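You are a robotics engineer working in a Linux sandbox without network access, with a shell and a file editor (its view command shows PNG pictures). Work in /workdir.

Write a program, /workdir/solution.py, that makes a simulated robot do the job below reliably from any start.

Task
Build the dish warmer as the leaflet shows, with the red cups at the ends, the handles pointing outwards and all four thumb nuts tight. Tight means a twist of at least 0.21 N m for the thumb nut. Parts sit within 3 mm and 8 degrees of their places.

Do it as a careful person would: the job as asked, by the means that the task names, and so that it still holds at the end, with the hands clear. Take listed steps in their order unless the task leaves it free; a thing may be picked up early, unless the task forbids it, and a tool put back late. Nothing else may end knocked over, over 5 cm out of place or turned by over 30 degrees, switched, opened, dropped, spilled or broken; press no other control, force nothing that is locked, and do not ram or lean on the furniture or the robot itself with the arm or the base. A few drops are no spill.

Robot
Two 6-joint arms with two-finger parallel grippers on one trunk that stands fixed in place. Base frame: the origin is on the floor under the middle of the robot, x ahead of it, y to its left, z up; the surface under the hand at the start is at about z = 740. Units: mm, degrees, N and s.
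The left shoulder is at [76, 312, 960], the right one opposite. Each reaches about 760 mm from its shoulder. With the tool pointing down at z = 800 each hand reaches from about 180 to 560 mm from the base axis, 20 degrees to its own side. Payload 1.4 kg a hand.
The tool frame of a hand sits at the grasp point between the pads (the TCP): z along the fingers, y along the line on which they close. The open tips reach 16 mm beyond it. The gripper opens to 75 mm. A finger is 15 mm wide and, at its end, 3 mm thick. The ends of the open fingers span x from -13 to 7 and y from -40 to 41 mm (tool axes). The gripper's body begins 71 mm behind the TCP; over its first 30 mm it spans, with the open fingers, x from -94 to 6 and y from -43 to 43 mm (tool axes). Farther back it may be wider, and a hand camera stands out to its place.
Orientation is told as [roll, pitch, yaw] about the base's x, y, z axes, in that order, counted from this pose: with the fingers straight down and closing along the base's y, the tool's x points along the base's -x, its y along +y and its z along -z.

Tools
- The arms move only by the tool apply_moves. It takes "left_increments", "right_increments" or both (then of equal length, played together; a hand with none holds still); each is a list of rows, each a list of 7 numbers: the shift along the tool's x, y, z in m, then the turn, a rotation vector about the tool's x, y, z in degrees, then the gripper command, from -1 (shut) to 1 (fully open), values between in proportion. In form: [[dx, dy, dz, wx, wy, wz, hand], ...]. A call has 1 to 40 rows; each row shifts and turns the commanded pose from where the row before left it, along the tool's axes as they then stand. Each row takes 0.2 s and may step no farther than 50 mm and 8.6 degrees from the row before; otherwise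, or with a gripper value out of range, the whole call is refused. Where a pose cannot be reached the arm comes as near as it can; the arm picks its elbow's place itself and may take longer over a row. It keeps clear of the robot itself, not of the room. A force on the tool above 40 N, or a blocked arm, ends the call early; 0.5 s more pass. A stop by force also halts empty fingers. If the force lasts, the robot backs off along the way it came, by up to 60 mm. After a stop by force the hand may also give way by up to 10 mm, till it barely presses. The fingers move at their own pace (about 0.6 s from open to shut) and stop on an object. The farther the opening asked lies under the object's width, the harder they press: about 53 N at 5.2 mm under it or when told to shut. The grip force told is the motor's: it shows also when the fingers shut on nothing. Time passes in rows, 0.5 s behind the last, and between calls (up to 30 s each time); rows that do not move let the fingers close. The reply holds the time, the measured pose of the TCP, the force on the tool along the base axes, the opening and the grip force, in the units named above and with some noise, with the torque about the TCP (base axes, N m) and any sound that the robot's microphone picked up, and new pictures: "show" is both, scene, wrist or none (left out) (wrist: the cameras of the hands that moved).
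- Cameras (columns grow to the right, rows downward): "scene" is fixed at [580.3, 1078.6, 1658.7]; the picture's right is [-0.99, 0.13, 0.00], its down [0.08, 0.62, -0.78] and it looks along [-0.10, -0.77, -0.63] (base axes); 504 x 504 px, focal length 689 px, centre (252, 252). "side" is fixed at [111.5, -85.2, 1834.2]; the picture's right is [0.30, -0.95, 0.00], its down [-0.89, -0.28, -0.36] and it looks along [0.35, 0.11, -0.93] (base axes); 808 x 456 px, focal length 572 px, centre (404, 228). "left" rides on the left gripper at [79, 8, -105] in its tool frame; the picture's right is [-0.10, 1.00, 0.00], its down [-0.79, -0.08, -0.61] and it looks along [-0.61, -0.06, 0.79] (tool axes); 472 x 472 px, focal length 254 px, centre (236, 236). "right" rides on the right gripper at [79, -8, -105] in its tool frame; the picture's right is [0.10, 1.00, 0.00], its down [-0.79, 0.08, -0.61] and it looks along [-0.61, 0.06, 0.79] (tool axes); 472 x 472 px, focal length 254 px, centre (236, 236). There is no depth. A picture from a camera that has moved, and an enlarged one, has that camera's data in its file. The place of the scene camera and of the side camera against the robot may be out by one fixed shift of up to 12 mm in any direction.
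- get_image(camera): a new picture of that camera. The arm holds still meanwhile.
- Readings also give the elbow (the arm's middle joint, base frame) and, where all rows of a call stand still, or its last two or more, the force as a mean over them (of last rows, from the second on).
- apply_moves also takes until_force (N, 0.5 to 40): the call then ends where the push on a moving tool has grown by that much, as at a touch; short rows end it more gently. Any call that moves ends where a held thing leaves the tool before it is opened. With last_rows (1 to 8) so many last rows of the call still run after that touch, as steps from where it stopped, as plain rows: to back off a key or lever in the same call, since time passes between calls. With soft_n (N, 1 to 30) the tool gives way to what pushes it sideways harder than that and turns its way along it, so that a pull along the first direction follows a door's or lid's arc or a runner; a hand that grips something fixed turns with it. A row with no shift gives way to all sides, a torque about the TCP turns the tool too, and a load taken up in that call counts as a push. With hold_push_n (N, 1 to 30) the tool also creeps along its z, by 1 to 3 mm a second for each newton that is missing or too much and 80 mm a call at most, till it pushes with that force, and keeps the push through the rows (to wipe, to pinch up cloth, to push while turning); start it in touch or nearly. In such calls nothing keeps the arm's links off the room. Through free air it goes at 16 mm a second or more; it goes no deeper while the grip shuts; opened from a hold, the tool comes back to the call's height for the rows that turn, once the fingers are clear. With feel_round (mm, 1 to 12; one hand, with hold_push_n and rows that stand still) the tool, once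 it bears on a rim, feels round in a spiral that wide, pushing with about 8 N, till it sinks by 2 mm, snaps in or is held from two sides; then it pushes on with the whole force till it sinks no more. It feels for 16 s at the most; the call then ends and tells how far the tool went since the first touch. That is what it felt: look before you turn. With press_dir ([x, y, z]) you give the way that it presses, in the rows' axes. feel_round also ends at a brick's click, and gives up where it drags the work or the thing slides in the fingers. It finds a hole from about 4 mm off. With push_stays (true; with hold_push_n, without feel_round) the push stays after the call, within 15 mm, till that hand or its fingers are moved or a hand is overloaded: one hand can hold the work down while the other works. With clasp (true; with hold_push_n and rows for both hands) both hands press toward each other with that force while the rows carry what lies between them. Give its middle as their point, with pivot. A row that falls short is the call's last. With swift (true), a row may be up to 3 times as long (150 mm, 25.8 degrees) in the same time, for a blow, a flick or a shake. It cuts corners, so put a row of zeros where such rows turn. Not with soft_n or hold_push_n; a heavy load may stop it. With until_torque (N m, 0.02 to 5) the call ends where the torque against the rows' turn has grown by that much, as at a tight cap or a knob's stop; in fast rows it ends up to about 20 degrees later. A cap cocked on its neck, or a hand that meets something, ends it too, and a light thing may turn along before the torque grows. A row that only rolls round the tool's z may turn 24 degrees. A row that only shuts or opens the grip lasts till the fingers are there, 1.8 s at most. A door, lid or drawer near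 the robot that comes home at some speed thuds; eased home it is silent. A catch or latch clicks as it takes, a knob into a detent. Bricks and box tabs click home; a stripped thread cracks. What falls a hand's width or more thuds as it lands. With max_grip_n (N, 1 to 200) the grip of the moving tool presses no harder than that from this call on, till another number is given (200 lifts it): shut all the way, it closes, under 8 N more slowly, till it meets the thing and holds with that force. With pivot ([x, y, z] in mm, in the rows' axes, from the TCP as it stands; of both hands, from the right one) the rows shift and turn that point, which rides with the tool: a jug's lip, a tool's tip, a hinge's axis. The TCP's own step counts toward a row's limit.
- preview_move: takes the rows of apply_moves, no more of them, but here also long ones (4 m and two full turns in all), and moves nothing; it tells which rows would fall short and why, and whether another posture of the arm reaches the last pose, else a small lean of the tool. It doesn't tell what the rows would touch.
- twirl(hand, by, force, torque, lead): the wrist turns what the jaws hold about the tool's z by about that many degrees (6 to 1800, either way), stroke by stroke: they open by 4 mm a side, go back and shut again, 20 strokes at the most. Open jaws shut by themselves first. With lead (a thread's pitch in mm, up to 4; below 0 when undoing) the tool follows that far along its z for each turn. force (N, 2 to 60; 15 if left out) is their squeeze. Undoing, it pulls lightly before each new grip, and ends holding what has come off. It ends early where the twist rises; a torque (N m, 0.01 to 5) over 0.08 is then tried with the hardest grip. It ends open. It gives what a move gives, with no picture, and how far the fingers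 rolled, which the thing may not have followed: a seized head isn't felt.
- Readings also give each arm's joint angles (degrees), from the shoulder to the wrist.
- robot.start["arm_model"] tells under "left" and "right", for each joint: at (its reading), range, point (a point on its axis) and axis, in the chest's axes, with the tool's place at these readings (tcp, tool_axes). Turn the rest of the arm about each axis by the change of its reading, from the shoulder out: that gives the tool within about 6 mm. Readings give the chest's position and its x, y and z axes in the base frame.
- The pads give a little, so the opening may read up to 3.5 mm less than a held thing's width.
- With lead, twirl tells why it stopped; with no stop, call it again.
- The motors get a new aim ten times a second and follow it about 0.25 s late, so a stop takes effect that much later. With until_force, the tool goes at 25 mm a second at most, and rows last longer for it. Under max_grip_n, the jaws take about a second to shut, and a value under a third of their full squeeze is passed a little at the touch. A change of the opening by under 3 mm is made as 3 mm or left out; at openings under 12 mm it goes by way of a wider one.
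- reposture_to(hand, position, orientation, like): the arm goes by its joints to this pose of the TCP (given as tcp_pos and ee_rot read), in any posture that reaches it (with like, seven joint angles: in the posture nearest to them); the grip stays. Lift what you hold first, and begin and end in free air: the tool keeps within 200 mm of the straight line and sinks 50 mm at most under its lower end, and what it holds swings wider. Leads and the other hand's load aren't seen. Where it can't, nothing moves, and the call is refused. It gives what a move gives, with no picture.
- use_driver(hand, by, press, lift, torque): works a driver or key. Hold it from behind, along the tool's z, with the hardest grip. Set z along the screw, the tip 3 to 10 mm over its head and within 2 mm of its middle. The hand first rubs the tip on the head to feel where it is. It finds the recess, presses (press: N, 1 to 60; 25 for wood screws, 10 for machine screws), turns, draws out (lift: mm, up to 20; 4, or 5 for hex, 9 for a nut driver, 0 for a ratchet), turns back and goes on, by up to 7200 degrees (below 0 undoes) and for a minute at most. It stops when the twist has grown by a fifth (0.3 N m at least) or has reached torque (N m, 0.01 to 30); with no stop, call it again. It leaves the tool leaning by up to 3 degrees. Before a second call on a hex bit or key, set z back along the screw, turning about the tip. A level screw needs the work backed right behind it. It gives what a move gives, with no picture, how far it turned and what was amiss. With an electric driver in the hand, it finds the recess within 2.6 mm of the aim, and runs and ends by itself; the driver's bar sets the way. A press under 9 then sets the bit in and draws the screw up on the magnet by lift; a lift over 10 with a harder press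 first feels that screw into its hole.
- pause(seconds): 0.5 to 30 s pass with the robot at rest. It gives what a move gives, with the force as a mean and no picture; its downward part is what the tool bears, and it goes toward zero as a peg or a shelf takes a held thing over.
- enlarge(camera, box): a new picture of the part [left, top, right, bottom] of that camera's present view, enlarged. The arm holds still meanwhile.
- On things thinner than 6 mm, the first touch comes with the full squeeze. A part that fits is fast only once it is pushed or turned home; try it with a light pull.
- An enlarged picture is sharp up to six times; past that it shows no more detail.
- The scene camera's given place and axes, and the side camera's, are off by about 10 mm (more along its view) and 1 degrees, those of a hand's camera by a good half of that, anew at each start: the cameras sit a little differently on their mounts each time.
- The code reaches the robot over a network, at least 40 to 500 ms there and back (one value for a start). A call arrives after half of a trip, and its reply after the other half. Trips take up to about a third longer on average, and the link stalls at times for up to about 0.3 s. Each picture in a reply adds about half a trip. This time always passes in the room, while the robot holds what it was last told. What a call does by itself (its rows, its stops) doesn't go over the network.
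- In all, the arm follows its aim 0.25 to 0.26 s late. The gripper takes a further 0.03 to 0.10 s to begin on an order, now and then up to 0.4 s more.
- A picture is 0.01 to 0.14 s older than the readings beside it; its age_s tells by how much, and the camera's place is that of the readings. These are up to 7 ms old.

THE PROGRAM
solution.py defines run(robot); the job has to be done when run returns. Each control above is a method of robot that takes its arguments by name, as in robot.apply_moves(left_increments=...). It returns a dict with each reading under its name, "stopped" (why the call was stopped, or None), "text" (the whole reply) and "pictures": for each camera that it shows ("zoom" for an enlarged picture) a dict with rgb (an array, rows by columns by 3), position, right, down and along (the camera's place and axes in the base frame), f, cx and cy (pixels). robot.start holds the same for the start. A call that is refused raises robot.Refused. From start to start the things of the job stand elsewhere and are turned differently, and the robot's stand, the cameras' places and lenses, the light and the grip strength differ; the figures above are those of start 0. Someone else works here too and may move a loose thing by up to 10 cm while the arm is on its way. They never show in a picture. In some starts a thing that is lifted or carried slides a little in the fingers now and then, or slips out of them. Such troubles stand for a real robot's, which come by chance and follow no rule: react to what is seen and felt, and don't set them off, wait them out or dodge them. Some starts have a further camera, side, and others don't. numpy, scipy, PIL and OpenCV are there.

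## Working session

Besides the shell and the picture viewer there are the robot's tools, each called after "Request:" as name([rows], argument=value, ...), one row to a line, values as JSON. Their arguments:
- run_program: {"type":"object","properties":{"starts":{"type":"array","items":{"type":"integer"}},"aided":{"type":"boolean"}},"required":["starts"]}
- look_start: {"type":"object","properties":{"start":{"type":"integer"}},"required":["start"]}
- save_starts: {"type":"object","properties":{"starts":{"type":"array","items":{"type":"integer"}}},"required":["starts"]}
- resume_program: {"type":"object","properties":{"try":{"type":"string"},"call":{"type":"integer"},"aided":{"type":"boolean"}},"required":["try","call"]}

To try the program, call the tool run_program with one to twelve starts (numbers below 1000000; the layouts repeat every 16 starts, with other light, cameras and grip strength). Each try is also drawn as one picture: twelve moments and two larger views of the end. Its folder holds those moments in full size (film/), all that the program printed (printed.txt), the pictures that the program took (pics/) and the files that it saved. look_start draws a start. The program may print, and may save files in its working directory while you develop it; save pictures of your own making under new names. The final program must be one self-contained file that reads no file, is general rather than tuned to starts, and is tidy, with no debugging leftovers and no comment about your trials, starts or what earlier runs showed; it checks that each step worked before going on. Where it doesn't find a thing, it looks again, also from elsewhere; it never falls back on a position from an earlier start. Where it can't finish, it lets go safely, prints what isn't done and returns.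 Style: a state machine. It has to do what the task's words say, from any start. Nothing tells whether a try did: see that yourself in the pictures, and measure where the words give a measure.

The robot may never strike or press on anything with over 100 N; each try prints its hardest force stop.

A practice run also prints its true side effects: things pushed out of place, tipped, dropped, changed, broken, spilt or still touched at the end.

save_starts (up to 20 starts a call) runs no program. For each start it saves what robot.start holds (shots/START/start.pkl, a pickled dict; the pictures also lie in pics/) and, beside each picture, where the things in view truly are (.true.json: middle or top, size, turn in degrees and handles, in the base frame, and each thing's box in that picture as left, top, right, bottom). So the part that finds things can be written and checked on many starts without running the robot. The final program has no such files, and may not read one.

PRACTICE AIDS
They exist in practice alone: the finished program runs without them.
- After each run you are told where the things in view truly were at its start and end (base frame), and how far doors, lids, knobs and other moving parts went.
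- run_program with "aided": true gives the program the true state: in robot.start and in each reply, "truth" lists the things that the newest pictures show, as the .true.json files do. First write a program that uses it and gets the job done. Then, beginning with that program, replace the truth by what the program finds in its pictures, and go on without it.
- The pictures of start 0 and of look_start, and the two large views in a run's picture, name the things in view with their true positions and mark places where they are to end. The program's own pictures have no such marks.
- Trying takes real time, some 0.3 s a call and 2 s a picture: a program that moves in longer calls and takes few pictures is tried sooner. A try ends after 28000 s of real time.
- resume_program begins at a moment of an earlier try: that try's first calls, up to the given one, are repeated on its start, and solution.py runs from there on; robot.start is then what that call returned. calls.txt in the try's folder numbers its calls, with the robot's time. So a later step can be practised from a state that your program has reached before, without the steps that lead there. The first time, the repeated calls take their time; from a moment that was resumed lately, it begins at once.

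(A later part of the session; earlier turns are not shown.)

```bash
cd /workdir; cat dev/src/35_find* dev/src/40_arm*
```

```text
# ---------------------------------------------------------------- finding things

SLACK = spread(0.7, 0.7, 0.2, 0.2)    # how well the pose of a calibrated camera is known
EXACT = spread(0.1, 0.1, 0.02, 0.02)


def lit_patches(shape, frame):
    """The patches of a shape that face the lamps, and their normals."""
    normals = shape.patches[1] @ frame[:3, :3].T
    return place(frame, shape.patches[0])[normals[:, 2] > 0.6], normals[normals[:, 2] > 0.6]


@dataclass(eq=False)
class Thing:
    kind: Kind
    frame: np.ndarray
    doubt: np.ndarray = None
    merit: float = 0.0

    @property
    def solids(self):
        return self.kind.shape.solids_at(self.frame)

    @property
    def skin(self):
        return place(self.frame, self.kind.shape.skin)

    def move(self, motion):
        turn = np.kron(np.eye(2), motion[:3, :3])
        self.frame, self.doubt = motion @ self.frame, turn @ self.doubt @ turn.T

    def fitted(self, view, screens, searches, more=0.0):
        doubt = self.doubt + about(view.eye, self.frame, SLACK) + more
        return best_fit(view, self.kind.shape, self.frame, doubt, screens, searches)

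    def sighted(self, view, screens, searches):
        """Fits the thing in a view; the support is cut down where the colour is wrong."""
        fitted = self.fitted(view, screens, searches)
        points, normals = lit_patches(self.kind.shape, fitted.frame)
        points = points[(np.sum(normals * unit(view.eye - points), 1) > 0.2)
                        & view.inside(view.project(points))]
        points = points[::len(points) // 60 + 1]
        points = points[~hidden(points, view.eye, np.concatenate([view.screens, screens]))]
        if len(points) > 5:
            share = sample(view.coloured(self.kind.colour), view.project(points)[None]).mean() / 255
            fitted.support *= min(1, 0.5 + share)
        return fitted

    def update(self, frame, blur):
        gain = self.doubt @ np.linalg.inv(self.doubt + blur)
        self.frame = nudged(self.frame, gain @ gap(self.frame, frame))
        self.doubt = self.doubt - gain @ self.doubt

    def weigh(self, views, screens=NOTHING):
        """Refines the pose in all the views that show it, and notes how well they bear it out."""
        sums = np.array([0.2, 0.5])
        for view in views:
            if view.inside(view.project(self.skin)).any():
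                fitted = self.sighted(view, screens, searches=1)
                if fitted.seen > 0.3:
                    sums += fitted.seen ** 2 * np.array([fitted.support, 1])
                    if fitted.support > 0.5:
                        self.update(fitted.frame, blur_of(fitted, view.eye, SLACK))
        self.merit = sums[0] / sums[1]

    def track(self, view, screens, drift, jump):
        """Follows the thing into a new view; it has drifted a little, or else it has jumped."""
        self.doubt = self.doubt + drift
        fitted = self.fitted(view, screens, 2)
        for more in (jump * spread(1, 1, 0, 0), jump):
            if fitted.support < 0.78:
                wider = self.fitted(view, screens, 3, more)
                fitted = wider if wider.merit > fitted.merit + 0.03 else fitted
        log('    track', self.kind.name, 'sup %.2f seen %.2f' % (fitted.support, fitted.seen), gap(self.frame, fitted.frame), shot(view, self.kind, fitted.frame, screens))  #dev
        if fitted.support < 0.48 or fitted.seen < 0.04:
            return False
        step, blur = gap(self.frame, fitted.frame), blur_of(fitted, view.eye, EXACT)
        if step @ np.linalg.solve(self.doubt + blur, step) > 20:
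            self.doubt = self.doubt + jump
        self.update(fitted.frame, blur)
        self.merit = fitted.support
        return True

    def overlaps(self, other):
        """Whether the two would have to go through one another."""
        if np.linalg.norm(gap(self.frame, other.frame)[:3]) > 250:
            return False
        if (self.kind in BOARDS) != (other.kind in BOARDS):
            return False
        return any((clearance(place(a.frame, a.kind.shape.core), 0, b.solids, 0, -np.inf) < -2.5).any()
                   for a, b in ((self, other), (other, self)))


def solids_of(things):
    return np.concatenate([NOTHING] + [thing.solids for thing in things])


def scan(view, kind, level=0.0):
    """Resting poses at which the colours and edges of a view suggest a thing, the best first."""
    shape, found = kind.shape, []
    size = np.ptp(shape.skin, axis=0).max()
    stride = 2 if size < 100 else 3 if size < 200 else 4
    mask = cv2.erode(view.coloured(kind.colour), np.ones((2, 2)))
    rows, columns = np.nonzero(cv2.dilate(mask, np.ones((stride ** 2 + 1,) * 2))[::stride, ::stride])
    pixels = np.c_[columns, rows] * stride
    for rest in shifted(np.array(list(kind.resting())), level * Z):
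        tops = lit_patches(shape, rest)[0]
        mark = tops.mean(0) if kind in BOARDS else min(tops, key=lambda p: np.hypot(p[0], p[1]))
        spots = view.on_level(pixels, mark[2] + (4 if size < 200 else 0)) - mark
        spots = spots[(spots[:, 0] > 130) & (spots[:, 0] < 790) & (abs(spots[:, 1]) < 680)]
        cells = (spots[:, :2] // max(70, size / 2)) @ [1, 1000]
        for steps in (spots[cells == key] for key in np.unique(cells)):
            middle = steps.mean(0)
            trace = Trace(view, shape, shifted(rest, middle), most=70 if size < 200 else 120)
            if trace.seen > 0.25 and len(trace.keep) > 10:
                score = trace.match(np.c_[steps - middle, 0 * steps], stride) * min(1, 0.5 + trace.seen)
                for _ in range(2):
                    best = score.argmax()
                    found.append((score[best], shifted(rest, steps[best])))
                    score[np.linalg.norm(steps - steps[best], axis=1) < 25] = -1
    chosen = []
    for score, frame in sorted(found, key=lambda item: -item[0])[:300]:
        near = [other for other in chosen if np.linalg.norm(frame[:3, 3] - other[:3, 3]) < 22]
        if score > 0.12 and len(near) < 3 and all(
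                np.linalg.norm(gap(frame, other)[3:]) > 20 for other in near):
            chosen.append(frame)
    return chosen[:8 + 2 * kind.count]


def suggestions(view, kind, level):
    """The things of a kind that one view seems to show at about this height over the table."""
    if (kind, level) not in view.suggestions:
        view.suggestions[kind, level] = things = []
        for frame in scan(view, kind, level):
            thing = Thing(kind, frame, spread(4, 4, kind.lean, 5))
            fitted = thing.sighted(view, NOTHING, 0)
            if fitted.support > 0.52 and fitted.seen > 0.3:
                thing.update(fitted.frame, blur_of(fitted, view.eye, SLACK))
                things.append(replace(thing, merit=fitted.merit))
    return [replace(thing) for thing in view.suggestions[kind, level]]


def identify(views, kinds, known, levels=(0.0,)):
    """The things of these kinds that the views show besides the known ones, the surest first."""
    candidates = [thing for case in itertools.product(views, kinds, levels) for thing in suggestions(*case)]
    weighed, found, screens = [], [], solids_of(thing for thing in known if thing.kind not in BOARDS)
    for thing in sorted(candidates, key=lambda thing: -thing.merit):
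        twins = [other for other in weighed if other.kind is thing.kind and other.overlaps(thing)]
        if len(twins) < 3 and not any(thing.overlaps(other) for other in known):
            thing.weigh(views, screens)
            weighed.append(thing)
    for thing in sorted(weighed, key=lambda thing: -thing.merit):
        fellows = sum(other.kind is thing.kind for other in [*known, *found])
        if (thing.merit > 0.52 and fellows < thing.kind.count
                and not any(thing.overlaps(other) for other in found)):
            found.append(thing)
    return found

# ---------------------------------------------------------------- the arms

STIFFNESS = np.array([1.4, 1.4, 1.4, 0.7, 0.2, 0.2])    # of the joints, in N m a degree


class Setback(Exception):
    """A step has not gone as it was meant to."""


class Chain:
    """An arm's kinematics as its motors read them: yaw, three pitches, wrist yaw and roll."""

    def __init__(self, model, chest):
        real = [0, 1, 3, 4, 5, 6]
        self.zero, self.limits = np.array(model["at"])[real], np.array(model["range"])[real]
        self.axes = unit(np.array(model["axis"])[real])
        self.points = np.array(model["point"])[real] + chest
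        axes = Rotation.from_matrix(np.array(model["tool_axes"]).T).as_matrix()
        self.tool = pose(np.add(model["tcp"], chest), axes)
        self.wrist = self.points[4] + self.axes[4] * (self.axes[4] @ (self.points[5] - self.points[4]))

    def forward(self, joints):
        out = np.eye(4)
        for k, (axis, point) in enumerate(zip(self.axes, self.points)):
            turn = rot(np.multiply.outer(joints[..., k] - self.zero[k], axis))
            out = out @ pose(point - turn @ point, turn)
        return out @ self.tool

    def inverse(self, tool):
        """Joint angles with the elbow up; not a number where the pose is out of reach."""
        def about(axis, a, b):
            flat = np.sum(a * b, -1) - np.sum(a * axis, -1) * np.sum(b * axis, -1)
            return np.degrees(np.arctan2(np.sum(np.cross(a, b) * axis, -1), flat))

        def turned(axis, degrees):
            return rot(np.multiply.outer(degrees, axis))

        def flat(v):
            return v - np.multiply.outer(v @ pitch, pitch)

        yaw, pitch, _, _, swivel, roll = self.axes
        foot, shoulder, elbow, cuff = self.points[:4]
        moved = tool @ inv(self.tool)
        wrist = place(moved, self.wrist) - foot
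        q1 = about(yaw, self.wrist - foot, wrist)
        back = turned(yaw, -q1)
        rotation, wrist = back @ moved[..., :3, :3], (back @ wrist[..., None])[..., 0] + foot
        side = np.cross(swivel, roll) @ pitch
        q5 = np.degrees(np.arcsin(np.clip(rotation @ roll @ pitch, -1, 1))
                        - np.arcsin(roll @ pitch)) * np.sign(side)
        total = about(pitch, turned(swivel, q5) @ roll, rotation @ roll)
        rest = turned(swivel, -q5) @ turned(pitch, -total) @ rotation
        q6 = about(roll, swivel, rest @ swivel)
        reach = flat(wrist - turned(pitch, total) @ (self.wrist - cuff) - shoulder)
        upper, lower = flat(elbow - shoulder), flat(cuff - elbow)
        cosine = (np.sum(reach ** 2, -1) - upper @ upper - lower @ lower) / (
            2 * np.linalg.norm(upper) * np.linalg.norm(lower))
        bend = about(pitch, upper, lower)
        q3 = np.sign(bend) * np.degrees(np.arccos(np.clip(cosine, -1, 1))) - bend
        q2 = about(pitch, upper + turned(pitch, q3) @ lower, reach)
        joints = wrap(np.stack([q1, q2, q3, total - q2 - q3, q5, q6], -1) + self.zero)
        return np.where((abs(cosine) <= 1)[..., None], joints, np.nan)


def read_pose(reply, hand):
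    turn = Rotation.from_euler("xyz", reply[hand + "_ee_rot"], degrees=True).as_matrix()
    return pose(reply[hand + "_tcp_pos"], turn @ DOWN)


def read_camera(picture):
    axes = np.array([picture[name] for name in ("right", "down", "along")]).T
    return pose(picture["position"], Rotation.from_matrix(axes).as_matrix())


class Friction:
    """Learns how far each joint's command has to lead the joint before it follows."""

    def __init__(self):
        self.state = np.array([[0, 0, -0.1, 0, 0, 0], [0.35, 1.05, 0.9, 0.85, 0.6, 0.75]]).T
        self.doubt = np.tile(np.eye(2) * 0.2 ** 2, (6, 1, 1))

    def lead(self, way):
        return self.state[:, 0] + way * self.state[:, 1]

    def learn(self, way, lead, moved):
        travel = np.linalg.norm(moved)
        self.doubt += np.eye(2) * (0.015 ** 2 + (0.0015 * travel) ** 2)
        for k in np.flatnonzero(way):
            row = np.array([1, way[k]])
            seen = lead[k] + (0.15 * way[k] if moved[k] * way[k] < 0.05 else 0)
            gain = self.doubt[k] @ row / (row @ self.doubt[k] @ row + (0.17 + 0.01 * travel) ** 2)
            self.state[k] += gain * np.clip(seen - row @ self.state[k], -1, 1)
            self.doubt[k] -= np.outer(gain, row @ self.doubt[k])


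class Arm:
    """One arm: where it is read to be, where it is told to be, and where it truly is."""

    def __init__(self, hand, start):
        self.hand, self.side = hand, 1 if hand == "left" else -1
        self.chain = Chain(start["arm_model"][hand], np.array(start["chest position"]))
        self.picture = start["pictures"][hand]
        self.given_mount = inv(read_pose(start, hand)) @ read_camera(self.picture)
        self.errors = np.zeros(18)    # joint offsets, then steps of the arm's stand and camera
        self.friction = Friction()
        self.load, self.burden = None, 0.0    # the thing in the hand, and the weight borne
        self.mishaps = []                     # poses of the tool at which something has failed
        self.read(start)
        self.command, self.jaws = self.joints, self.opening

    def read(self, reply):
        joints = self.chain.inverse(read_pose(reply, self.hand))
        if self.load:
            self.load.move(self.tool_at(joints) @ inv(self.tool))
        self.joints = joints
        self.posture = list(reply[self.hand + "_joint angles"])
        self.opening = reply[self.hand + "_grip_width"]

    def stand(self, errors):
        foot = pose(self.chain.points[0])
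        return nudged(foot, errors[6:12]) @ inv(foot)

    def tool_at(self, joints, errors=None):
        errors = self.errors if errors is None else errors
        return self.stand(errors) @ self.chain.forward(joints + errors[:6])

    def camera_at(self, joints, errors):
        return self.tool_at(joints, errors) @ nudged(self.given_mount, errors[12:])

    @property
    def tool(self):
        return self.tool_at(self.joints)

    @property
    def mount(self):
        return nudged(self.given_mount, self.errors[12:])

    def joints_for(self, tool):
        return self.chain.inverse(inv(self.stand(self.errors)) @ tool) - self.errors[:6]

    def room(self, joints):
        """Degrees left to the nearest joint limit or to a straight elbow; negative if none."""
        low, high = self.chain.limits.T + [[3, 3, 12, 3, 12, 3], [-3, -3, -3, -3, -12, -3]]
        return np.nan_to_num(np.minimum((joints - low) / [1, 1, 3, 1, 1, 1], high - joints).min(-1), nan=-90)

    def sag(self, joints):
        """How far the burden bends the joints at each of these postures."""
        rise = self.chain.forward(joints[..., None, :] + 0.01 * np.eye(6))[..., 2, 3]
        lever = (rise - self.chain.forward(joints)[..., None, 2, 3]) / (0.01 * RAD) / 1000
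        return self.burden * lever / STIFFNESS

    def paced(self, path):
        """Postures along a finely given path, as far apart as one row may take them."""
        tools = self.chain.forward(path)
        steps = gap(tools[:-1], tools[1:])
        rows = np.maximum(np.linalg.norm(steps[:, :3], axis=1) / 42,
                          np.linalg.norm(steps[:, 3:], axis=1) / 7.5)
        reached = np.r_[0, rows.cumsum()]
        share = np.linspace(0, reached[-1], int(reached[-1]) + 2)[1:]
        return np.column_stack([np.interp(share, reached, joint) for joint in path.T])

    def commands(self, path):
        """The joint commands that take the arm along a path in spite of its friction."""
        path = np.vstack([self.joints, path])
        steps = np.diff(path, axis=0)
        ways = np.sign(steps) * (abs(steps) > 0.02) * (np.ptp(path, axis=0) > 0.08)
        for k in range(1, len(ways)):
            ways[k] = np.where(ways[k] == 0, ways[k - 1], ways[k])
        self.way = ways[-1]
        return path + self.sag(path) + self.friction.lead(np.vstack([ways[0], ways]))

    def rows(self, track):
        """Joint commands as the rows of a move."""
        tools = self.chain.forward(track)
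        steps = inv(tools[:-1]) @ tools[1:]
        grip = np.full(len(steps), np.clip(self.jaws / 37.5 - 1, -1, 1))
        return np.c_[steps[:, :3, 3] / 1000, rotvec(steps[:, :3, :3]), grip]


class Rig:
    """Sends the arms' moves to the robot and takes the pictures of the hand cameras."""

    def __init__(self, robot):
        self.robot = robot
        self.arms = {hand: Arm(hand, robot.start) for hand in HANDS}

    def call(self, name, **arguments):
        reply = getattr(self.robot, name)(**arguments)
        called(self, name, arguments, reply)  #dev
        for arm in self.arms.values():
            if arm.hand + "_tcp_pos" in reply:
                arm.read(reply)
        for arm in self.arms.values():
            if arm.load and arm.opening < 4:
                arm.command = arm.joints
                raise Setback(f"the {arm.load.kind.name} has slipped out of the hand")
        return reply

    def anchor(self, arm):
        """Makes the robot's own command known again; the hand has to be in free air."""
        tool = arm.chain.forward(arm.joints)
        turn = Rotation.from_matrix(tool[:3, :3] @ DOWN).as_euler("xyz", degrees=True)
        arm.command = arm.joints
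        self.call("reposture_to", hand=arm.hand, position=tool[:3, 3].tolist(),
                  orientation=turn.tolist(), like=arm.posture)

    def play(self, commands, rest=0):
        """Runs the arms' joint commands together."""
        length = max(len(c) for c in commands.values())
        tracks = {arm: np.vstack([arm.command, c, np.tile(c[-1], (length - len(c) + rest, 1))])
                  for arm, c in commands.items()}
        if not all(np.isfinite(track).all() for track in tracks.values()):
            raise Setback("a pose is out of reach")
        while True:
            rows = {arm: arm.rows(track) for arm, track in tracks.items()}
            long = np.flatnonzero(np.any([
                (np.linalg.norm(r[:, :3], axis=1) > 0.049) | (np.linalg.norm(r[:, 3:6], axis=1) > 8.5)
                for r in rows.values()], 0))
            if not len(long):
                break
            tracks = {arm: np.insert(t, long + 1, (t[long] + t[long + 1]) / 2, 0)
                      for arm, t in tracks.items()}
        for first in range(0, len(next(iter(rows.values()))), 40):
            reply = self.call("apply_moves", **{
                arm.hand + "_increments": r[first:first + 40].tolist() for arm, r in rows.items()})
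            if reply["stopped"] or "out of reach" in reply["text"]:
                for arm in tracks:
                    arm.command = arm.joints + arm.sag(arm.joints)
                raise Setback(reply["stopped"] or "an arm has fallen short of its way")
        for arm, track in tracks.items():
            arm.command = track[-1]

    def follow(self, paths, free=True):
        """Takes the arms along paths of joint angles; free says that they touch nothing."""
        before = {arm: arm.joints for arm in paths}
        self.play({arm: arm.commands(path) for arm, path in paths.items()}, rest=2)
        for arm in paths:
            log('   ', arm.hand, len(paths[arm]), 'free' if free else 'touch', 'miss', gap(arm.tool_at(paths[arm][-1]), arm.tool), 'lead', arm.command - arm.joints, 'F', self.last[arm.hand + '_contact_force'], 'w', arm.opening)  #dev
            record(arm, before[arm], paths[arm], free)  #dev
            if free:
                if not close(arm.tool, arm.tool_at(paths[arm][-1]), 18, 4):
                    raise Setback("an arm has not got where it was sent")
                if arm.joints[2] > 45:    # the robot aims a stretched arm less exactly
                    lead = arm.command - arm.joints - arm.sag(arm.joints)
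                    arm.friction.learn(arm.way, lead, arm.joints - before[arm])

    def glide(self, goals, pace=14.0, free=True):
        """Takes the tools in step along straight lines, each through its list of poses."""
        paths, tools = {arm: [] for arm in goals}, {arm: arm.tool for arm in goals}
        for stage in zip(*goals.values()):
            steps = np.array([gap(tools[arm], goal) for arm, goal in zip(goals, stage)])
            count = int(max(np.linalg.norm(steps[:, :3], axis=1).max() / pace,
                            np.linalg.norm(steps[:, 3:], axis=1).max() / 5)) + 1
            for arm, step, goal in zip(goals, steps, stage):
                line = nudged(tools[arm], np.outer(np.arange(1, count + 1) / count, step))
                paths[arm] += list(arm.joints_for(line))
                tools[arm] = goal
        self.follow({arm: np.array(path) for arm, path in paths.items()}, free)

    def home_in(self, goals):
        """Takes the tools to poses close by, making up for what they fall short; says if they got there."""
        more = dict.fromkeys(goals, ORIGIN)
        for allowed in (2.2, 2.5, 3, 4):
            self.glide({arm: [shifted(goal, more[arm])] for arm, goal in goals.items()}, 6, free=False)
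            if all(close(arm.tool, goal, allowed, 5) for arm, goal in goals.items()):
                return True
            for arm, goal in goals.items():
                more[arm] = np.clip(more[arm] + 0.5 * gap(arm.tool, goal)[:3], -6, 6)
        return False

    def jaws(self, openings, relax=False):
        """Opens or shuts the hands; relax takes off whatever the arms press with."""
        if relax:
            self.play({arm: arm.joints[None] + arm.friction.lead(0) for arm in openings})
        for arm, opening in openings.items():
            arm.jaws = opening
        self.play({arm: arm.command[None] for arm in openings}, rest=1)

    def look(self, arm, points=None, margin=0.0, box=None):
        """A view of the hand's camera, enlarged round the points or to a box if given."""
        camera = arm.tool @ arm.mount
        if points is not None:
            view = View(arm.picture, camera)
            pixels = view.project(points)
            depth = np.linalg.norm(points - view.eye, axis=1).min()
            half = np.clip(np.ptp(pixels, axis=0).max() / 2 + margin * view.f / depth, 75, 236)
            middle = np.clip((pixels.min(0) + pixels.max(0)) / 2, half, view.size - half)
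            box = np.r_[middle - half, middle + half]
        if box is None:
            picture = self.call("get_image", camera=arm.hand)["pictures"][arm.hand]
        else:
            box = [int(round(edge)) for edge in box]
            picture = self.call("enlarge", camera=arm.hand, box=box)["pictures"]["zoom"]
        return View(picture, camera, hand_screens(arm.opening) @ inv(arm.tool))
```

```bash
cd /workdir; cat dev/src/45_calib* dev/src/50_move* dev/src/60_plan*
```

```text
# ---------------------------------------------------------------- calibration

def whitener(fitted, eye, slack):
    """Turns the error of a fitted pose into standard deviations."""
    return np.linalg.inv(np.linalg.cholesky(blur_of(fitted, eye, slack)))


class Calibration:
    """Finds the arms' errors from what each camera sees of its fingers and of the base."""

    EXPECTED = np.array([2.0] * 6 + [3, 3, 3, 0.7, 1.2, 0.7] + [7, 6, 8, 0.5, 0.5, 0.5])

    def __init__(self, arms):
        self.arms = arms
        self.fingers, self.sightings = {arm: [] for arm in arms}, {arm: [] for arm in arms}
        self.places = []    # x, y and heading of the base wherever it has stood

    def add_fingers(self, arm, fitted):
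        slack = spread(0.1, 0.1, 0.03, 0.03)
        self.fingers[arm].append((fitted.frame, whitener(fitted, arm.given_mount[:3, 3], slack)))

    def add_place(self, frame):
        self.places.append([*frame[:2, 3], heading(frame)])

    def add_sighting(self, arm, view, fitted):
        white = whitener(fitted, view.eye, spread(0.4, 0.4, 0.12, 0.12))
        self.sightings[arm].append((arm.joints, view.camera, fitted.frame, white, len(self.places) - 1))

    @staticmethod
    def frames(places):
        places = np.reshape(places, (-1, 3))
        return shifted(spin(places[:, 2]), np.c_[places[:, :2], np.full(len(places), TABLE)])

    def residuals(self, values):
        out = [np.ravel(values[36:] - np.ravel(self.places)) / 100]
        for arm, errors in zip(self.arms, values[:36].reshape(2, 18)):
            out.append(errors / self.EXPECTED)
            tool = arm.given_mount @ inv(nudged(arm.given_mount, errors[12:]))
            out += [white @ gap(frame, tool) for frame, white in self.fingers[arm]]
            if self.sightings[arm]:
                joints, camera, frame, white, index = map(np.array, zip(*self.sightings[arm]))
                base = camera @ inv(arm.camera_at(joints, errors)) @ self.frames(values[36:])[index]
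                out.append(np.ravel(white @ gap(frame, base)[..., None]))
        return np.concatenate(out)

    def solve(self):
        """Corrects the arms and gives the pose of the base where it now stands."""
        start = np.concatenate([arm.errors for arm in self.arms] + self.places)
        values = least_squares(self.residuals, start, max_nfev=4).x
        values = least_squares(self.residuals, values, loss="soft_l1", f_scale=3, max_nfev=4).x
        for arm, errors in zip(self.arms, values[:36].reshape(2, 18)):
            arm.errors = errors
        self.places = values[36:].reshape(-1, 3).tolist()
        return self.frames(self.places)[-1] if self.places else None


# ---------------------------------------------------------------- free paths and viewpoints

SKY = 75.0    # no loose part stands higher than this over the table

# What the arms keep clear of: the robot's own stand and shoulders, and the leaflet.
WALLS = np.array([hull(corners((-200, -440, 0), (180, 440, 860))),
                  hull(corners((-200, -400, 0), (125, 400, 1400))),
                  hull(corners((750, -330, 0), (900, 330, 1000)))])


def free_path(arm, goal, solids):
    """Postures from here to the goal, raised in the middle as far as it takes."""
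    share = np.linspace(0, 1, 31)
    floor = hull(corners((-500, -1000, 0), (1200, 1000, TABLE + SKY - 25)))
    solids = np.concatenate([solids, floor[None]])
    best = None
    for lift in (0, 4, 9, 15, 22, 30, 40):
        bump = lift * np.sin(np.pi * share) ** 0.6
        path = arm.joints + np.outer(share, goal - arm.joints) + np.outer(bump, [0, -1, 0.4, 0, 0, 0])
        tools = arm.tool_at(path)
        room = hand_clearance(tools, max(arm.opening, arm.jaws), solids, 30)
        if arm.load:
            skin = place(tools @ inv(arm.tool), arm.load.skin)
            room = np.minimum(room, clearance(skin, 0, solids, 30).min(-1))
        wanted = np.minimum(30, np.minimum(room[0] + 150 * share, room[-1] + 150 * (1 - share)))
        spare = (room - wanted).min()
        if best is None or spare > best[0]:
            best = spare, path
        if spare > -2:
            break
    return arm.paced(best[1])


def viewpoints(arm, target, distances, elevations, lowest):
    """Many postures from which the hand's camera has the target in the free part of its view."""
    count = 6000
    azimuth, rise = RANDOM.uniform(0, 360, count), RANDOM.uniform(*elevations, count)
    camera = spin(azimuth) @ spin(-90 - rise, X) @ spin(RANDOM.uniform(-180, 180, count))
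    camera = shifted(camera, target)
    camera = camera @ pose(np.outer(-RANDOM.uniform(*distances, count), Z)) @ spin(-22, X)
    tools = camera @ inv(arm.mount)
    joints = arm.joints_for(tools)
    tcp = tools[:, :3, 3]
    good = (arm.room(joints) > 3) & (tools[:, 2, 2] < -0.6) & (tcp[:, 2] > TABLE + lowest)
    good &= tcp[:, 1] * arm.side > -120
    return joints[good][hand_clearance(tools[good], 0, WALLS, 20) > 15]


def varied(postures, count, known):
    """Some of the postures that differ most from one another and from the known ones."""
    chosen = list(known)
    for _ in range(min(count, len(postures))):
        apart = np.linalg.norm((postures[:, None] - chosen) * [1, 1, 1, 1, 1, 0.5], axis=2).min(1)
        chosen.append(postures[apart.argmax()])
    return sorted(chosen[len(known):], key=lambda joints: joints[5])



# ---------------------------------------------------------------- choosing grasps

SPARE = 14.0      # by how much the fingers open wider than the thing they go for
LOOSE = 8.0       # by how much they open to let it go
TOO_RISKY = 0.6


@dataclass
class Grasps:
    """Poses of the tool in the frame of a thing, with their sites, widths and risks of failing."""
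    frames: np.ndarray
    sites: np.ndarray
    widths: np.ndarray
    risks: np.ndarray


@lru_cache(maxsize=None)
def grasps_of(kind):
    rows = []
    signs, pitches = (1,) if kind.round else (1, -1), every(15 if kind is BASE else 7.5)
    for (index, site), sign, pitch in itertools.product(enumerate(kind.sites), signs, pitches):
        axis, start = sign * site.axis, X if site.axis[2] else -Z
        turn = rot(pitch * axis) @ np.c_[np.cross(axis, start), axis, start]
        tip = 7.0 if abs(turn[2, 2]) > 0.9 else 4.5
        depths = [d for d in (-2, -0.5, 1, 3, 5, 8, 14, 22) if site.height / 2 - 25 < d < site.height - 4]
        for depth in depths[-5:] if site.height else [None]:
            point, risk = site.point, 0.0
            if depth is not None:
                point = point - np.sign(turn[2, 2]) * (site.height / 2 - depth) * Z
                risk = np.exp(-(depth + tip) / 2.5)
            off_centre = 0 if kind.weight else np.linalg.norm(point) / 1500
            rows.append((pose(point - (16 - tip) * turn[:, 2], turn), index, site.width, risk + off_centre))
    return Grasps(*map(np.array, zip(*rows)))


def backed_off(tools):
    """Where the hand waits and looks before it goes down to these poses."""
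    return shifted(tools, 22 * Z + 45 * unit(Z - tools[..., :3, 2]))


def stage_risk(arm, tools, openings, solids, scale):
    """The risk of running out of reach or of touching something; scale is the likely error."""
    room = arm.room(arm.joints_for(tools))
    risk = np.where(room > 0, 0.1 * np.exp(-np.maximum(room, 0) / 4), np.inf)
    able = np.isfinite(risk)
    if able.any():
        clear = hand_clearance(tools[able], openings[able], solids, 4 * scale)
        risk[able] += np.where(clear > 0, 0.3 * (np.exp(-np.maximum(clear, 0) / scale) - np.exp(-4)), np.inf)
    return risk


def risks_of(arm, tools, openings, solids, rises, wanted=True):
    """The risk of coming down to each tool pose from these heights, or from backed off."""
    lean = angle(tools[..., :3, 2], -Z)
    risk = np.where(wanted & (lean < 56), 0.04 * (lean / 45) ** 2, np.inf)
    for mishap in arm.mishaps:
        near = np.linalg.norm(tools[..., :3, 3] - mishap[:3, 3], axis=-1) < 30
        risk += 0.2 * near * np.exp(2 * (np.sum(tools[..., :3, :3] * mishap[:3, :3], (-1, -2)) - 3))
    openings = np.broadcast_to(np.minimum(openings, 75), risk.shape)
    for rise in rises:
        live = np.isfinite(risk)
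        if live.any():
            raised = backed_off(tools[live]) if rise is None else shifted(tools[live], rise * Z)
            risk[live] += stage_risk(arm, raised, openings[live], solids, 1.5 if rise == 0 else 2.5)
    return risk


def sight_risk(arm, tools, solids):
    """The risk that the hand's camera misses the held thing or what lies under it."""
    share = np.linspace(0.15, 0.75, 6)
    line = arm.mount[:3, 3] + np.outer(share, 12 * Z - arm.mount[:3, 3])
    room = clearance(place(tools, line), 24 * share, solids, 0).min(-1)
    cameras = tools @ arm.mount
    foot = tools[:, :3, 3] * [1, 1, 0] + (TABLE + PLATE) * Z
    aside = angle(foot - cameras[:, :3, 3], cameras[:, :3, 2])
    return 0.08 * np.minimum(-room / 6, 1) + 0.15 * np.clip((aside - 34) / 10, 0, 1)


def best_of_alike(risk, tools):
    """For each grasp its least risk over the like poses of the thing, and the tool's pose for it."""
    return risk.min(0), tools[risk.argmin(0), np.arange(risk.shape[1])]


def pick_risks(arm, thing, solids, wanted=True):
    grasps = grasps_of(thing.kind)
    tools = thing.kind.alike(thing.frame)[:, None] @ grasps.frames
    if not thing.kind.round:
        solids = np.concatenate([solids, thing.solids])
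    risk = risks_of(arm, tools, grasps.widths + SPARE, solids, (0, 9, 24, None), wanted)
    return best_of_alike(risk + grasps.risks, tools)


def put_risks(arm, kind, frame, entry, solids, wanted=True):
    grasps = grasps_of(kind)
    tools = kind.alike(frame)[:, None] @ grasps.frames
    rises = sorted({0, 9, max(9, entry / 2), entry + 25})
    risk = risks_of(arm, tools, grasps.widths + LOOSE, solids, rises, wanted)
    live = np.isfinite(risk)
    if live.any():
        risk[live] += sight_risk(arm, shifted(tools[live], entry * Z), solids)
    return best_of_alike(risk, tools)


def seat_risks(arm, seat, base, solids):
    """A nut has to be held from straight above, since the hand goes on to turn it."""
    wanted = grasps_of(NUT).frames[:, 2, 2] < -0.999 if seat.kind is NUT else True
    frame = shifted(base.frame @ seat.frame, seat.drop * Z)
    return put_risks(arm, seat.kind, frame, seat.entry - seat.drop, solids, wanted)


@dataclass
class Plan:
    """One hand takes a thing and puts it in its seat, or down where it is better to take."""
    risk: float
    arm: Arm
    thing: Thing
    width: float
    pick: np.ndarray
    put: np.ndarray
    rest: np.ndarray = None    # where the thing is set down, if it does not go to its seat


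def join(arm, thing, picks, puts, more=0.0):
    risk = picks[0] + puts[0]
    k = risk.argmin()
    return Plan(risk[k] + more, arm, thing, grasps_of(thing.kind).widths[k], picks[1][k], puts[1][k])


def free_spots(kind, solids, near):
    """Some places on the bare table to set a thing down, the handiest first."""
    spots = np.array([(x, y, TABLE) for x in range(240, 481, 15) for y in range(-390, 391, 15)], float)
    size = np.hypot(*np.ptp(kind.shape.skin, axis=0)[:2]) / 2 if kind is HANDLE else 28
    room = clearance(spots + 4 * Z, size, solids, 60, -np.inf)
    cost = np.where(room > 12, np.linalg.norm(spots - near, axis=1) - 3 * room, np.inf)
    chosen = []
    while np.isfinite(cost.min()) and len(chosen) < 5:
        chosen.append(spots[cost.argmin()])
        cost[np.linalg.norm(spots - chosen[-1], axis=1) < 70] = np.inf
    return chosen


def stagings(kind, solids, near):
    """Poses in which a thing may be set down on the table."""
    spots = free_spots(kind, solids, near)
    for tilt, _ in kind.rests[:1] if kind is NUT else kind.rests:
        rest = next(replace(kind, rests=[(tilt, [0])]).resting())
        for spot, turn in itertools.product(spots, [0] if kind.round and not tilt else every(45)):
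            yield shifted(spin(turn) @ rest, spot - TABLE * Z)


def plan_part(arms, things, seat, base, solids_without):
    """The safest way to get one of the things into the seat or, failing that, closer to it."""
    solids = solids_without(things[0] if len(things) == 1 else None)
    puts = {arm: seat_risks(arm, seat, base, solids) for arm in arms}
    picks = {(arm, thing): pick_risks(arm, thing, solids_without(thing))
             for arm in arms for thing in things}
    best = min((join(arm, thing, pick, puts[arm], max(0, 0.7 - thing.merit))
                for (arm, thing), pick in picks.items()), key=lambda plan: plan.risk)
    if best.risk < 0.35:
        return best
    for frame in stagings(seat.kind, solids, place(base.frame, seat.frame[:3, 3] * [1, 1, 0])):
        staged = Thing(seat.kind, frame)
        later = min(join(arm, staged, pick_risks(arm, staged, solids, np.isfinite(puts[arm][0])),
                         puts[arm]).risk for arm in arms)
        for arm in arms if later + 0.15 < best.risk else ():
            wanted = np.any([np.isfinite(picks[arm, thing][0]) for thing in things], 0)
            down = put_risks(arm, seat.kind, frame, 0, solids, wanted)
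            plans = [replace(join(arm, thing, picks[arm, thing], down, later / 2 + 0.15), rest=frame)
                     for thing in things]
            best = min([best] + plans, key=lambda plan: plan.risk)
        if best.risk < 0.45:
            break
    return best


def plan_down(arm, solids):
    """The safest way to set down what the hand holds, as it holds it."""
    kind, grasp = arm.load.kind, inv(arm.load.frame) @ arm.tool
    frames = np.concatenate([kind.alike(frame) for frame in stagings(kind, solids, arm.tool[:3, 3])])
    risk = risks_of(arm, frames @ grasp, arm.opening + LOOSE, solids, (3, 25))
    best = (risk + angle(frames[:, :3, 2], Z) / 1000).argmin()
    return Plan(risk[best], arm, arm.load, arm.opening, arm.tool, frames[best] @ grasp, frames[best])


def underside(thing):
    """Points all over the bottom of the box round a thing, in its frame."""
    low, high = thing.kind.shape.skin.min(0), thing.kind.shape.skin.max(0)
    return np.array([(x, y, low[2]) for x in np.linspace(low[0], high[0], 23)
                     for y in np.linspace(low[1], high[1], 9)])


def between(start, end, count):
    return nudged(start, np.outer(np.linspace(0, 1, count), gap(start, end)))


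def plan_pair(arms, thing, route, solids):
    """The least risk with which both hands carry a thing along a route, and their grasps."""
    grasps, risks = grasps_of(thing.kind), []
    for arm in arms:
        risk = risks_of(arm, thing.frame @ grasps.frames, grasps.widths + SPARE,
                        np.concatenate([solids, thing.solids]), (0, 9, 24, None)) + grasps.risks
        later = risks_of(arm, route[:, None] @ grasps.frames, grasps.widths + LOOSE, solids, (0,),
                         np.isfinite(risk))
        last = risks_of(arm, route[-1] @ grasps.frames, grasps.widths + LOOSE, solids, (45,),
                        np.isfinite(risk))
        risks.append(risk + later.max(0) + last / 2)
    best = np.inf, None
    for sites in itertools.permutations(range(len(thing.kind.sites)), 2):
        a, b = (thing.kind.sites[k].point[:2] for k in sites)
        if np.linalg.norm(a - b) > 200:
            lopsided = abs(a[0] * b[1] - a[1] * b[0]) / np.linalg.norm(a - b) * thing.kind.weight / 1000
            chosen = [np.where(grasps.sites == k, risk, np.inf) for k, risk in zip(sites, risks)]
            risk = sum(r.min() for r in chosen) + 3 * lopsided
            if risk < best[0]:
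                frames = [grasps.frames[r.argmin()] for r in chosen]
                if hands_apart(route @ frames[0], route @ frames[1]):
                    best = risk, dict(zip(arms, frames))
    return best


def hands_apart(left, right):
    """Whether the hands keep clear of each other and the arms stay uncrossed."""
    balls = hand_balls()[:24]
    apart = np.linalg.norm(place(left, balls[:, :3])[:, None] - place(right, balls[:, :3])[:, :, None], axis=-1)
    return (apart - balls[:, 3] - balls[:, 3:4]).min() > 30 and (left - right)[:, 1, 3].min() > 0


def plan_shift(arms, thing, goals, solids):
    """A route on which both hands take a thing to one of the goals, or part of the way there."""
    points, best = underside(thing), (np.inf, None, None)

    def room(frames):
        return clearance(place(frames, points), 0, solids, 40, -np.inf).min(-1)

    goals, costs = map(np.array, zip(*goals))
    costs = costs + 0.5 * np.exp(-room(shifted(goals, 4 * Z)) / 10)
    sides = np.sign(np.array([gap(thing.frame, goal)[5] for goal in goals]))
    for share in (1, 0.6, 0.35):
        for goal in [goals[np.where(sides == side, costs, np.inf).argmin()] for side in set(sides)]:
            goal = nudged(thing.frame, share * gap(thing.frame, goal))
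            for height in (8, 40, 75):
                route = shifted(between(thing.frame, goal, 9), height * Z)
                needed = min(8, room(route[:1])[0] - 1)
                if room(shifted(route, -4 * Z)).min() > needed - 4 and room(shifted(goal[None], 4 * Z)) > 4:
                    route = np.concatenate([route, goal[None]])
                    risk, holds = plan_pair(arms, thing, route, solids)
                    best = min(best, (risk + height / 400, holds, route), key=lambda plan: plan[0])
                    break
        if best[0] < 2 * TOO_RISKY:
            break
    return best
```

```bash
cd /workdir; head -330 dev/src/70_job*
```

```text
# ---------------------------------------------------------------- the job

class State(Enum):
    CALIBRATE = auto()
    SURVEY = auto()
    SEARCH = auto()
    CHOOSE = auto()
    SHIFT = auto()
    PICK = auto()
    LIFT_GRID = auto()
    SET_DOWN = auto()
    FIT = auto()
    TIGHTEN = auto()
    CHECK = auto()
    RECOVER = auto()
    GIVE_UP = auto()
    DONE = auto()


# Poses of the left hand as x, y, height, yaw and forward tilt; the right hand mirrors them.
PARK = (260, 430, 250, 10, 0)
LOOKOUTS = [(340, 170, 290, -40, 12), (300, 120, 280, -75, 0), (380, 280, 280, 0, 15)]
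SURVEYS = [(400, 240, 270, 8, 24), (390, 440, 250, -12, 16), (300, 330, 270, 0, -3),
           (440, 150, 230, 35, 20), (440, 500, 220, -40, 20), (290, 130, 260, -25, 0),
           (270, 450, 250, 15, -10), (480, 330, 200, 0, 20)]
TILES = ((0, 0, 256, 256), (216, 0, 472, 256))

LEVELS = (0.0, PLATE, 35.0, 80.0)    # heights at which a thing may have come to rest
PATIENCE = 4                         # setbacks that are borne for one part
SURE = 0.63                          # the merit from which a find is believed

ROUGH = spread(5, 3, 3, 3)         # between what was seen from afar and what is seen close by
MOVED = spread(25, 5, 8, 25)
CREEP = spread(0.4, 0.4, 0.15, 0.15)
SLIP = spread(0.15, 0.15, 0.5, 0.5)
SLID = spread(4, 4, 8, 8)


def over(arm, x, y, height, yaw, tilt):
    return pose([x, y * arm.side, TABLE + height], rot(yaw * arm.side * Z) @ rot(-tilt * Y) @ DOWN)


def levelled(thing):
    """The pose of a thing with a slight lean, which only the errors of sight give it, taken out."""
    axis = thing.frame[:3, 2]
    for wanted in (Z, -Z, unit(axis * [1, 1, 0])):
        if angle(axis, wanted) < (6 if thing.kind.round else 2.5):
            return pose(thing.frame[:3, 3], rot(swing(axis, wanted)) @ thing.frame[:3, :3])
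    return thing.frame


class Job:
    def __init__(self, robot):
        self.rig = Rig(robot)
        self.arms = list(self.rig.arms.values())
        self.base, self.loose = None, []
        self.todo, self.filled = seats(), []
        self.bases = {}    # the base as each hand's camera sees it from where it is
        self.plan = None
        self.lost = None   # a thing that has to be looked for, where it was last known to be
        self.origin = None  # where the thing in both hands was taken from
        self.setbacks = 0

    # ---- what stands where

    def seated(self, base=None):
        return [Thing(seat.kind, (base or self.base).frame @ seat.frame) for seat in self.filled]

    def solids(self, without=None):
        things = [thing for thing in [self.base, *self.loose] if thing and thing is not without]
        riders = self.seated() if without is not self.base else []
        return np.concatenate([solids_of(things + riders), WALLS])

    def screens(self, without=None):
        return solids_of(thing for thing in [self.base, *self.seated(), *self.loose]
                         if thing is not without and thing.kind not in BOARDS)

    def over_base(self, thing):
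        return (abs(place(inv(self.base.frame), thing.frame[:3, 3])[:2]) < (180, 80)).all()

    def settle(self, thing):
        """Sets a thing that was seen a little over or under its support down on it."""
        thing.frame = levelled(thing)
        boards = solids_of(other for other in self.loose if other.kind in BOARDS and other is not thing)
        flat = min(angle(thing.frame[:3, 2], Z) % 90, -angle(thing.frame[:3, 2], Z) % 90) < 0.1
        middle = np.r_[thing.skin.mean(0)[:2], TABLE + 4][None]
        floor = TABLE + (8 if flat and clearance(middle, 0, boards, 1, -np.inf)[0] < 0 else 0)
        height = thing.skin[:, 2].min() - floor
        if abs(height) < 9:
            thing.frame = shifted(thing.frame, -height * Z)

    # ---- going places

    def go(self, arm, joints):
        self.rig.follow({arm: free_path(arm, joints, self.solids())})

    def park(self, arm):
        joints = arm.joints_for(over(arm, *PARK))
        if abs(joints - arm.joints).max() > 8:
            self.go(arm, joints)

    def travel(self, arm, tool):
        for other in self.arms:
            if other is not arm:
                self.park(other)
        self.go(arm, arm.joints_for(tool))

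    # ---- calibration

    def calibrate(self):
        calibration = Calibration(self.arms)
        for arm in self.arms:
            self.rig.anchor(arm)
            self.go(arm, arm.joints_for(over(arm, *PARK)))
            for opening in (49, 30):
                self.rig.jaws({arm: opening})
                view = self.rig.look(arm, box=(116, 170, 356, 410))
                view.camera, view.screens = arm.given_mount, NOTHING
                fitted = best_fit(view, finger_outline(arm.opening), np.eye(4), spread(7, 7, 0.6, 0.6), searches=4)
                log('fingers', fitted.support, fitted.frame[:3, 3])  #dev
                if fitted.support > 0.6:
                    calibration.add_fingers(arm, fitted)
            arm.jaws = 0
        calibration.solve()
        for arm in self.arms:
            self.find_base(arm, calibration)
            postures = viewpoints(arm, self.base.frame[:3, 3], (260, 400), (45, 85), 170)
            for joints in varied(postures, 7, [arm.joints]):
                self.go(arm, joints)
                self.sight_base(arm, self.rig.look(arm, self.base.skin, 10), calibration)
            if len(calibration.sightings[arm]) < 5:
                raise Setback("the base could not be made out")
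        log('base', self.base.frame[:3, 3], heading(self.base.frame), 'rms', float(np.sqrt(np.mean(calibration.residuals(np.concatenate([arm.errors for arm in self.arms] + calibration.places)) ** 2))), *[arm.errors for arm in self.arms])  #dev
        return State.SURVEY

    def find_base(self, arm, calibration):
        for lookout in LOOKOUTS:
            self.travel(arm, over(arm, *lookout))
            view = self.rig.look(arm)
            guesses = scan(view, BASE)[:4]
            guesses += [guess @ pose((0, 24, 0)) @ spin(180) for guess in guesses[:2]]
            fits = [best_fit(view, BASE.shape, guess, spread(10, 12, 3, 3)) for guess in guesses]
            fitted = max(fits, key=lambda fitted: fitted.merit, default=None)
            log('find base', [(round(f.support, 2), round(f.seen, 2)) for f in fits], fitted and shot(view, BASE, fitted.frame))  #dev
            if fitted and fitted.support > 0.6 and fitted.seen > 0.5:
                if not calibration.places:
                    calibration.add_place(fitted.frame)
                calibration.add_sighting(arm, view, fitted)
                self.base = Thing(BASE, calibration.solve(), SLACK)
                return
        raise Setback("the base was not found")

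    def sight_base(self, arm, view, calibration):
        for size in (1, 2, 3):
            doubt = about(view.eye, self.base.frame, spread(5, 5, 1.2, 1.2) * size ** 2)
            fitted = best_fit(view, BASE.shape, self.base.frame, doubt, searches=3)
            log('  sight', size, 'sup %.2f seen %.2f' % (fitted.support, fitted.seen), gap(self.base.frame, fitted.frame))  #dev
            if fitted.support > 0.62:
                calibration.add_sighting(arm, view, fitted)
                self.base.frame = calibration.solve()
                return

    # ---- finding the parts

    def missing(self, kind):
        """How many things of a kind are neither seated nor surely known to lie somewhere."""
        return kind.count - sum(seat.kind is kind for seat in self.filled) - sum(
            thing.kind is kind and thing.merit > SURE for thing in self.loose)

    def survey(self):
        views = []
        for round_, lookouts in enumerate((SURVEYS[:3], SURVEYS[3:6], SURVEYS[6:])):
            for arm in self.arms[::1 if round_ % 2 else -1]:
                arm.jaws = 0
                for lookout in lookouts:
                    self.travel(arm, over(arm, *lookout))
                    views += [self.rig.look(arm, box=box) for box in TILES]
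                    shot(views[-2], tag='survey'); shot(views[-1], tag='survey')  #dev
            kinds = [kind for kind in PARTS + BOARDS if self.missing(kind)]
            self.loose = [thing for thing in self.loose if thing.kind not in kinds or thing.merit > SURE]
            found = identify(views, kinds, [self.base, *self.seated(), *self.loose])
            self.loose += found
            for thing in sorted(found, key=lambda thing: thing.kind not in BOARDS):
                self.settle(thing)
                log('  found', thing.kind.name, thing.merit, thing.frame[:3, 3].round(), 'tilt %.0f head %.0f' % (angle(thing.frame[:3, 2], Z), heading(thing.frame)))  #dev
            if not any(self.missing(kind) for kind in PARTS):
                break
        return State.CHOOSE

    def search(self):
        """Looks for a lost thing round the place where it was last known to be."""
        lost = self.lost
        self.lose(lost)
        self.lost = None
        spot, views = np.r_[lost.frame[:2, 3], TABLE + 15], []
        arm = self.arms[0 if spot[1] > 0 else 1]
        arm.jaws = 0
        size = np.ptp(lost.kind.shape.skin) / 2
        postures = viewpoints(arm, spot, (240 + size / 2, 400), (42, 85), 150)
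        for joints in varied(postures, 4, [arm.joints]):
            self.travel(arm, arm.tool_at(joints))
            views.append(self.rig.look(arm, spot[None], 120 + size))
            shot(views[-1], tag='search')  #dev
            known = self.loose if lost is self.base else [self.base, *self.seated(), *self.loose]
            found = identify(views, [lost.kind], known, LEVELS if self.over_base(lost) else LEVELS[:1])
            log('  searched', lost.kind.name, [(round(t.merit, 2), t.frame[:3, 3].round(), round(angle(t.frame[:3, 2], Z))) for t in found])  #dev
            if len(views) > 1 and found and found[0].merit > SURE:
                self.settle(found[0])
                if lost is self.base:
                    self.base = found[0]
                else:
                    self.loose.append(found[0])
                return State.CHOOSE
        return State.SURVEY

    # ---- what to do next

    def choose(self):
        if not self.todo:
            return State.DONE
        if len(self.filled) >= DEV.get('stop', 99): return State.DONE  #dev
        if self.lost:
            return State.SEARCH
        for arm in self.holders():
            self.plan = plan_down(arm, self.solids())
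            return State.SET_DOWN
        x, y = self.base.frame[:2, 3]
        if not (310 < x < 390 and abs(y) < 60 and abs(abs(heading(self.base.frame)) - 90) < 15):
            return State.SHIFT
        seat = self.todo[0]
        things = [thing for thing in self.loose if thing.kind is seat.kind]
        if not things:
            self.lost = Thing(seat.kind, self.base.frame @ seat.frame)
            raise Setback(f"no {seat.kind.name} is in sight")
        for thing in things:
            if seat.holds(thing, self.base):
                self.loose.remove(thing)
                return self.next_seat()
        if seat.kind is GRID:
            return State.LIFT_GRID
        things = [thing for thing in things if self.over_base(thing)] or things
        self.plan = plan_part(self.arms, things, seat, self.base, self.solids)
        log('  plan', seat.kind.name, self.plan.arm.hand, self.plan.risk, 'direct' if self.plan.rest is None else 'relay', self.plan.thing.frame[:3, 3].round(), 'lean %.0f/%.0f' % (angle(self.plan.pick[:3, 2], -Z), angle(self.plan.put[:3, 2], -Z)), 'put', self.plan.put[:3, 3].round())  #dev
        if not np.isfinite(self.plan.risk):
            self.lose(self.plan.thing)
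            raise Setback(f"the {seat.kind.name} cannot be reached")
        return State.PICK

    def next_seat(self):
        self.filled.append(self.todo.pop(0))
        self.setbacks = 0
        for arm in self.arms:
            arm.mishaps = []
        return State.CHOOSE

    def lose(self, thing):
        self.lost = thing
        if thing in self.loose:
            self.loose.remove(thing)

    # ---- taking things

    def inspect(self, arm, thing, tool):
        """The thing as the hand's camera sees it, from where it waits to go down to the tool pose."""
        seen = replace(thing, doubt=ROUGH * (0.3 if thing.kind.weight else 1))
        view = self.rig.look(arm, thing.skin if thing.kind.round else tool[None, :3, 3],
                             30 if thing.kind.round else 130)
        found = seen.track(view, self.screens(thing), CREEP, MOVED)
        seen.frame = levelled(seen)
        if not (found and close(tool, seen.frame @ inv(thing.frame) @ tool, 14, 12)):
            self.lose(thing)
            raise Setback(f"the {thing.kind.name} is not where it was")
        return seen

    def take(self, thing, tools, width):
        """Brings the open hands down round a thing and shuts them on it."""
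        grasps = {arm: inv(thing.frame) @ tool for arm, tool in tools.items()}
        for second, (arm, tool) in enumerate(tools.items()):
            arm.jaws = min(width + SPARE, 75)
            if second:
                self.go(arm, arm.joints_for(backed_off(tool)))
            else:
                self.travel(arm, backed_off(tool))
        seen = {arm: self.inspect(arm, thing, tool) for arm, tool in tools.items()}
        tools = {arm: seen[arm].frame @ grasps[arm] for arm in tools}
        self.rig.glide({arm: shifted(tool, np.outer([22, 10], Z)) for arm, tool in tools.items()})
        self.lost = thing
        if not self.rig.home_in(tools):
            raise Setback(f"the fingers do not get down round the {thing.kind.name}")
        self.rig.jaws(dict.fromkeys(tools, 0))
        log('    gripped', [arm.opening for arm in tools], width)  #dev
        if any(not -5 < arm.opening - width < 3 for arm in tools):
            raise Setback(f"the fingers have missed the {thing.kind.name}")
        for arm in tools:
            arm.load = replace(seen[arm], doubt=spread(2, 1.5, *[3 if len(tools) == 1 else 1] * 2))
            arm.burden = thing.kind.weight / len(tools)
        self.lost, self.origin = None, thing.frame
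        if thing in self.loose:
            self.loose.remove(thing)

    def holders(self):
        return [arm for arm in self.arms if arm.load]

    def carry(self, route, pace=14.0, free=False):
        """Takes the held thing through these poses."""
        self.rig.glide({arm: route @ inv(arm.load.frame) @ arm.tool for arm in self.holders()}, pace, free)

    def let_go(self, rise):
        """Opens the hands that hold something and takes them up and away."""
        arms = self.holders()
        for arm in arms:
            arm.load, arm.burden = None, 0.0
        self.rig.jaws({arm: min(arm.opening + LOOSE + 2, 75) for arm in arms}, relax=True)
        self.rig.glide({arm: [shifted(arm.tool, 10 * Z), shifted(arm.tool, rise * Z)] for arm in arms})

    def lift(self, arm, free=True):
        """Draws what the hand holds straight up, off any peg or rod that it may be on."""
        rise = 22.0
        rods = place(self.base.frame, RODS + np.clip(arm.load.frame[2, 3] - TABLE, 0, ROD_TOP) * Z)
        if clearance(rods, 0, arm.load.solids, 1, -np.inf).min() < 0:
            rise = max(rise, TABLE + ROD_TOP + 10 - arm.load.skin[:, 2].min())
        way = [shifted(arm.tool, rise * Z), shifted(backed_off(arm.tool), (rise - 22) * Z)]
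        self.rig.glide({arm: way}, free=free)

    def see_load(self, arm, view=None):
        view = view or self.rig.look(arm, arm.load.skin, 12)
        if not arm.load.track(view, self.screens(), SLIP, SLID):
            raise Setback(f"the {arm.load.kind.name} cannot be made out in the hand")
```

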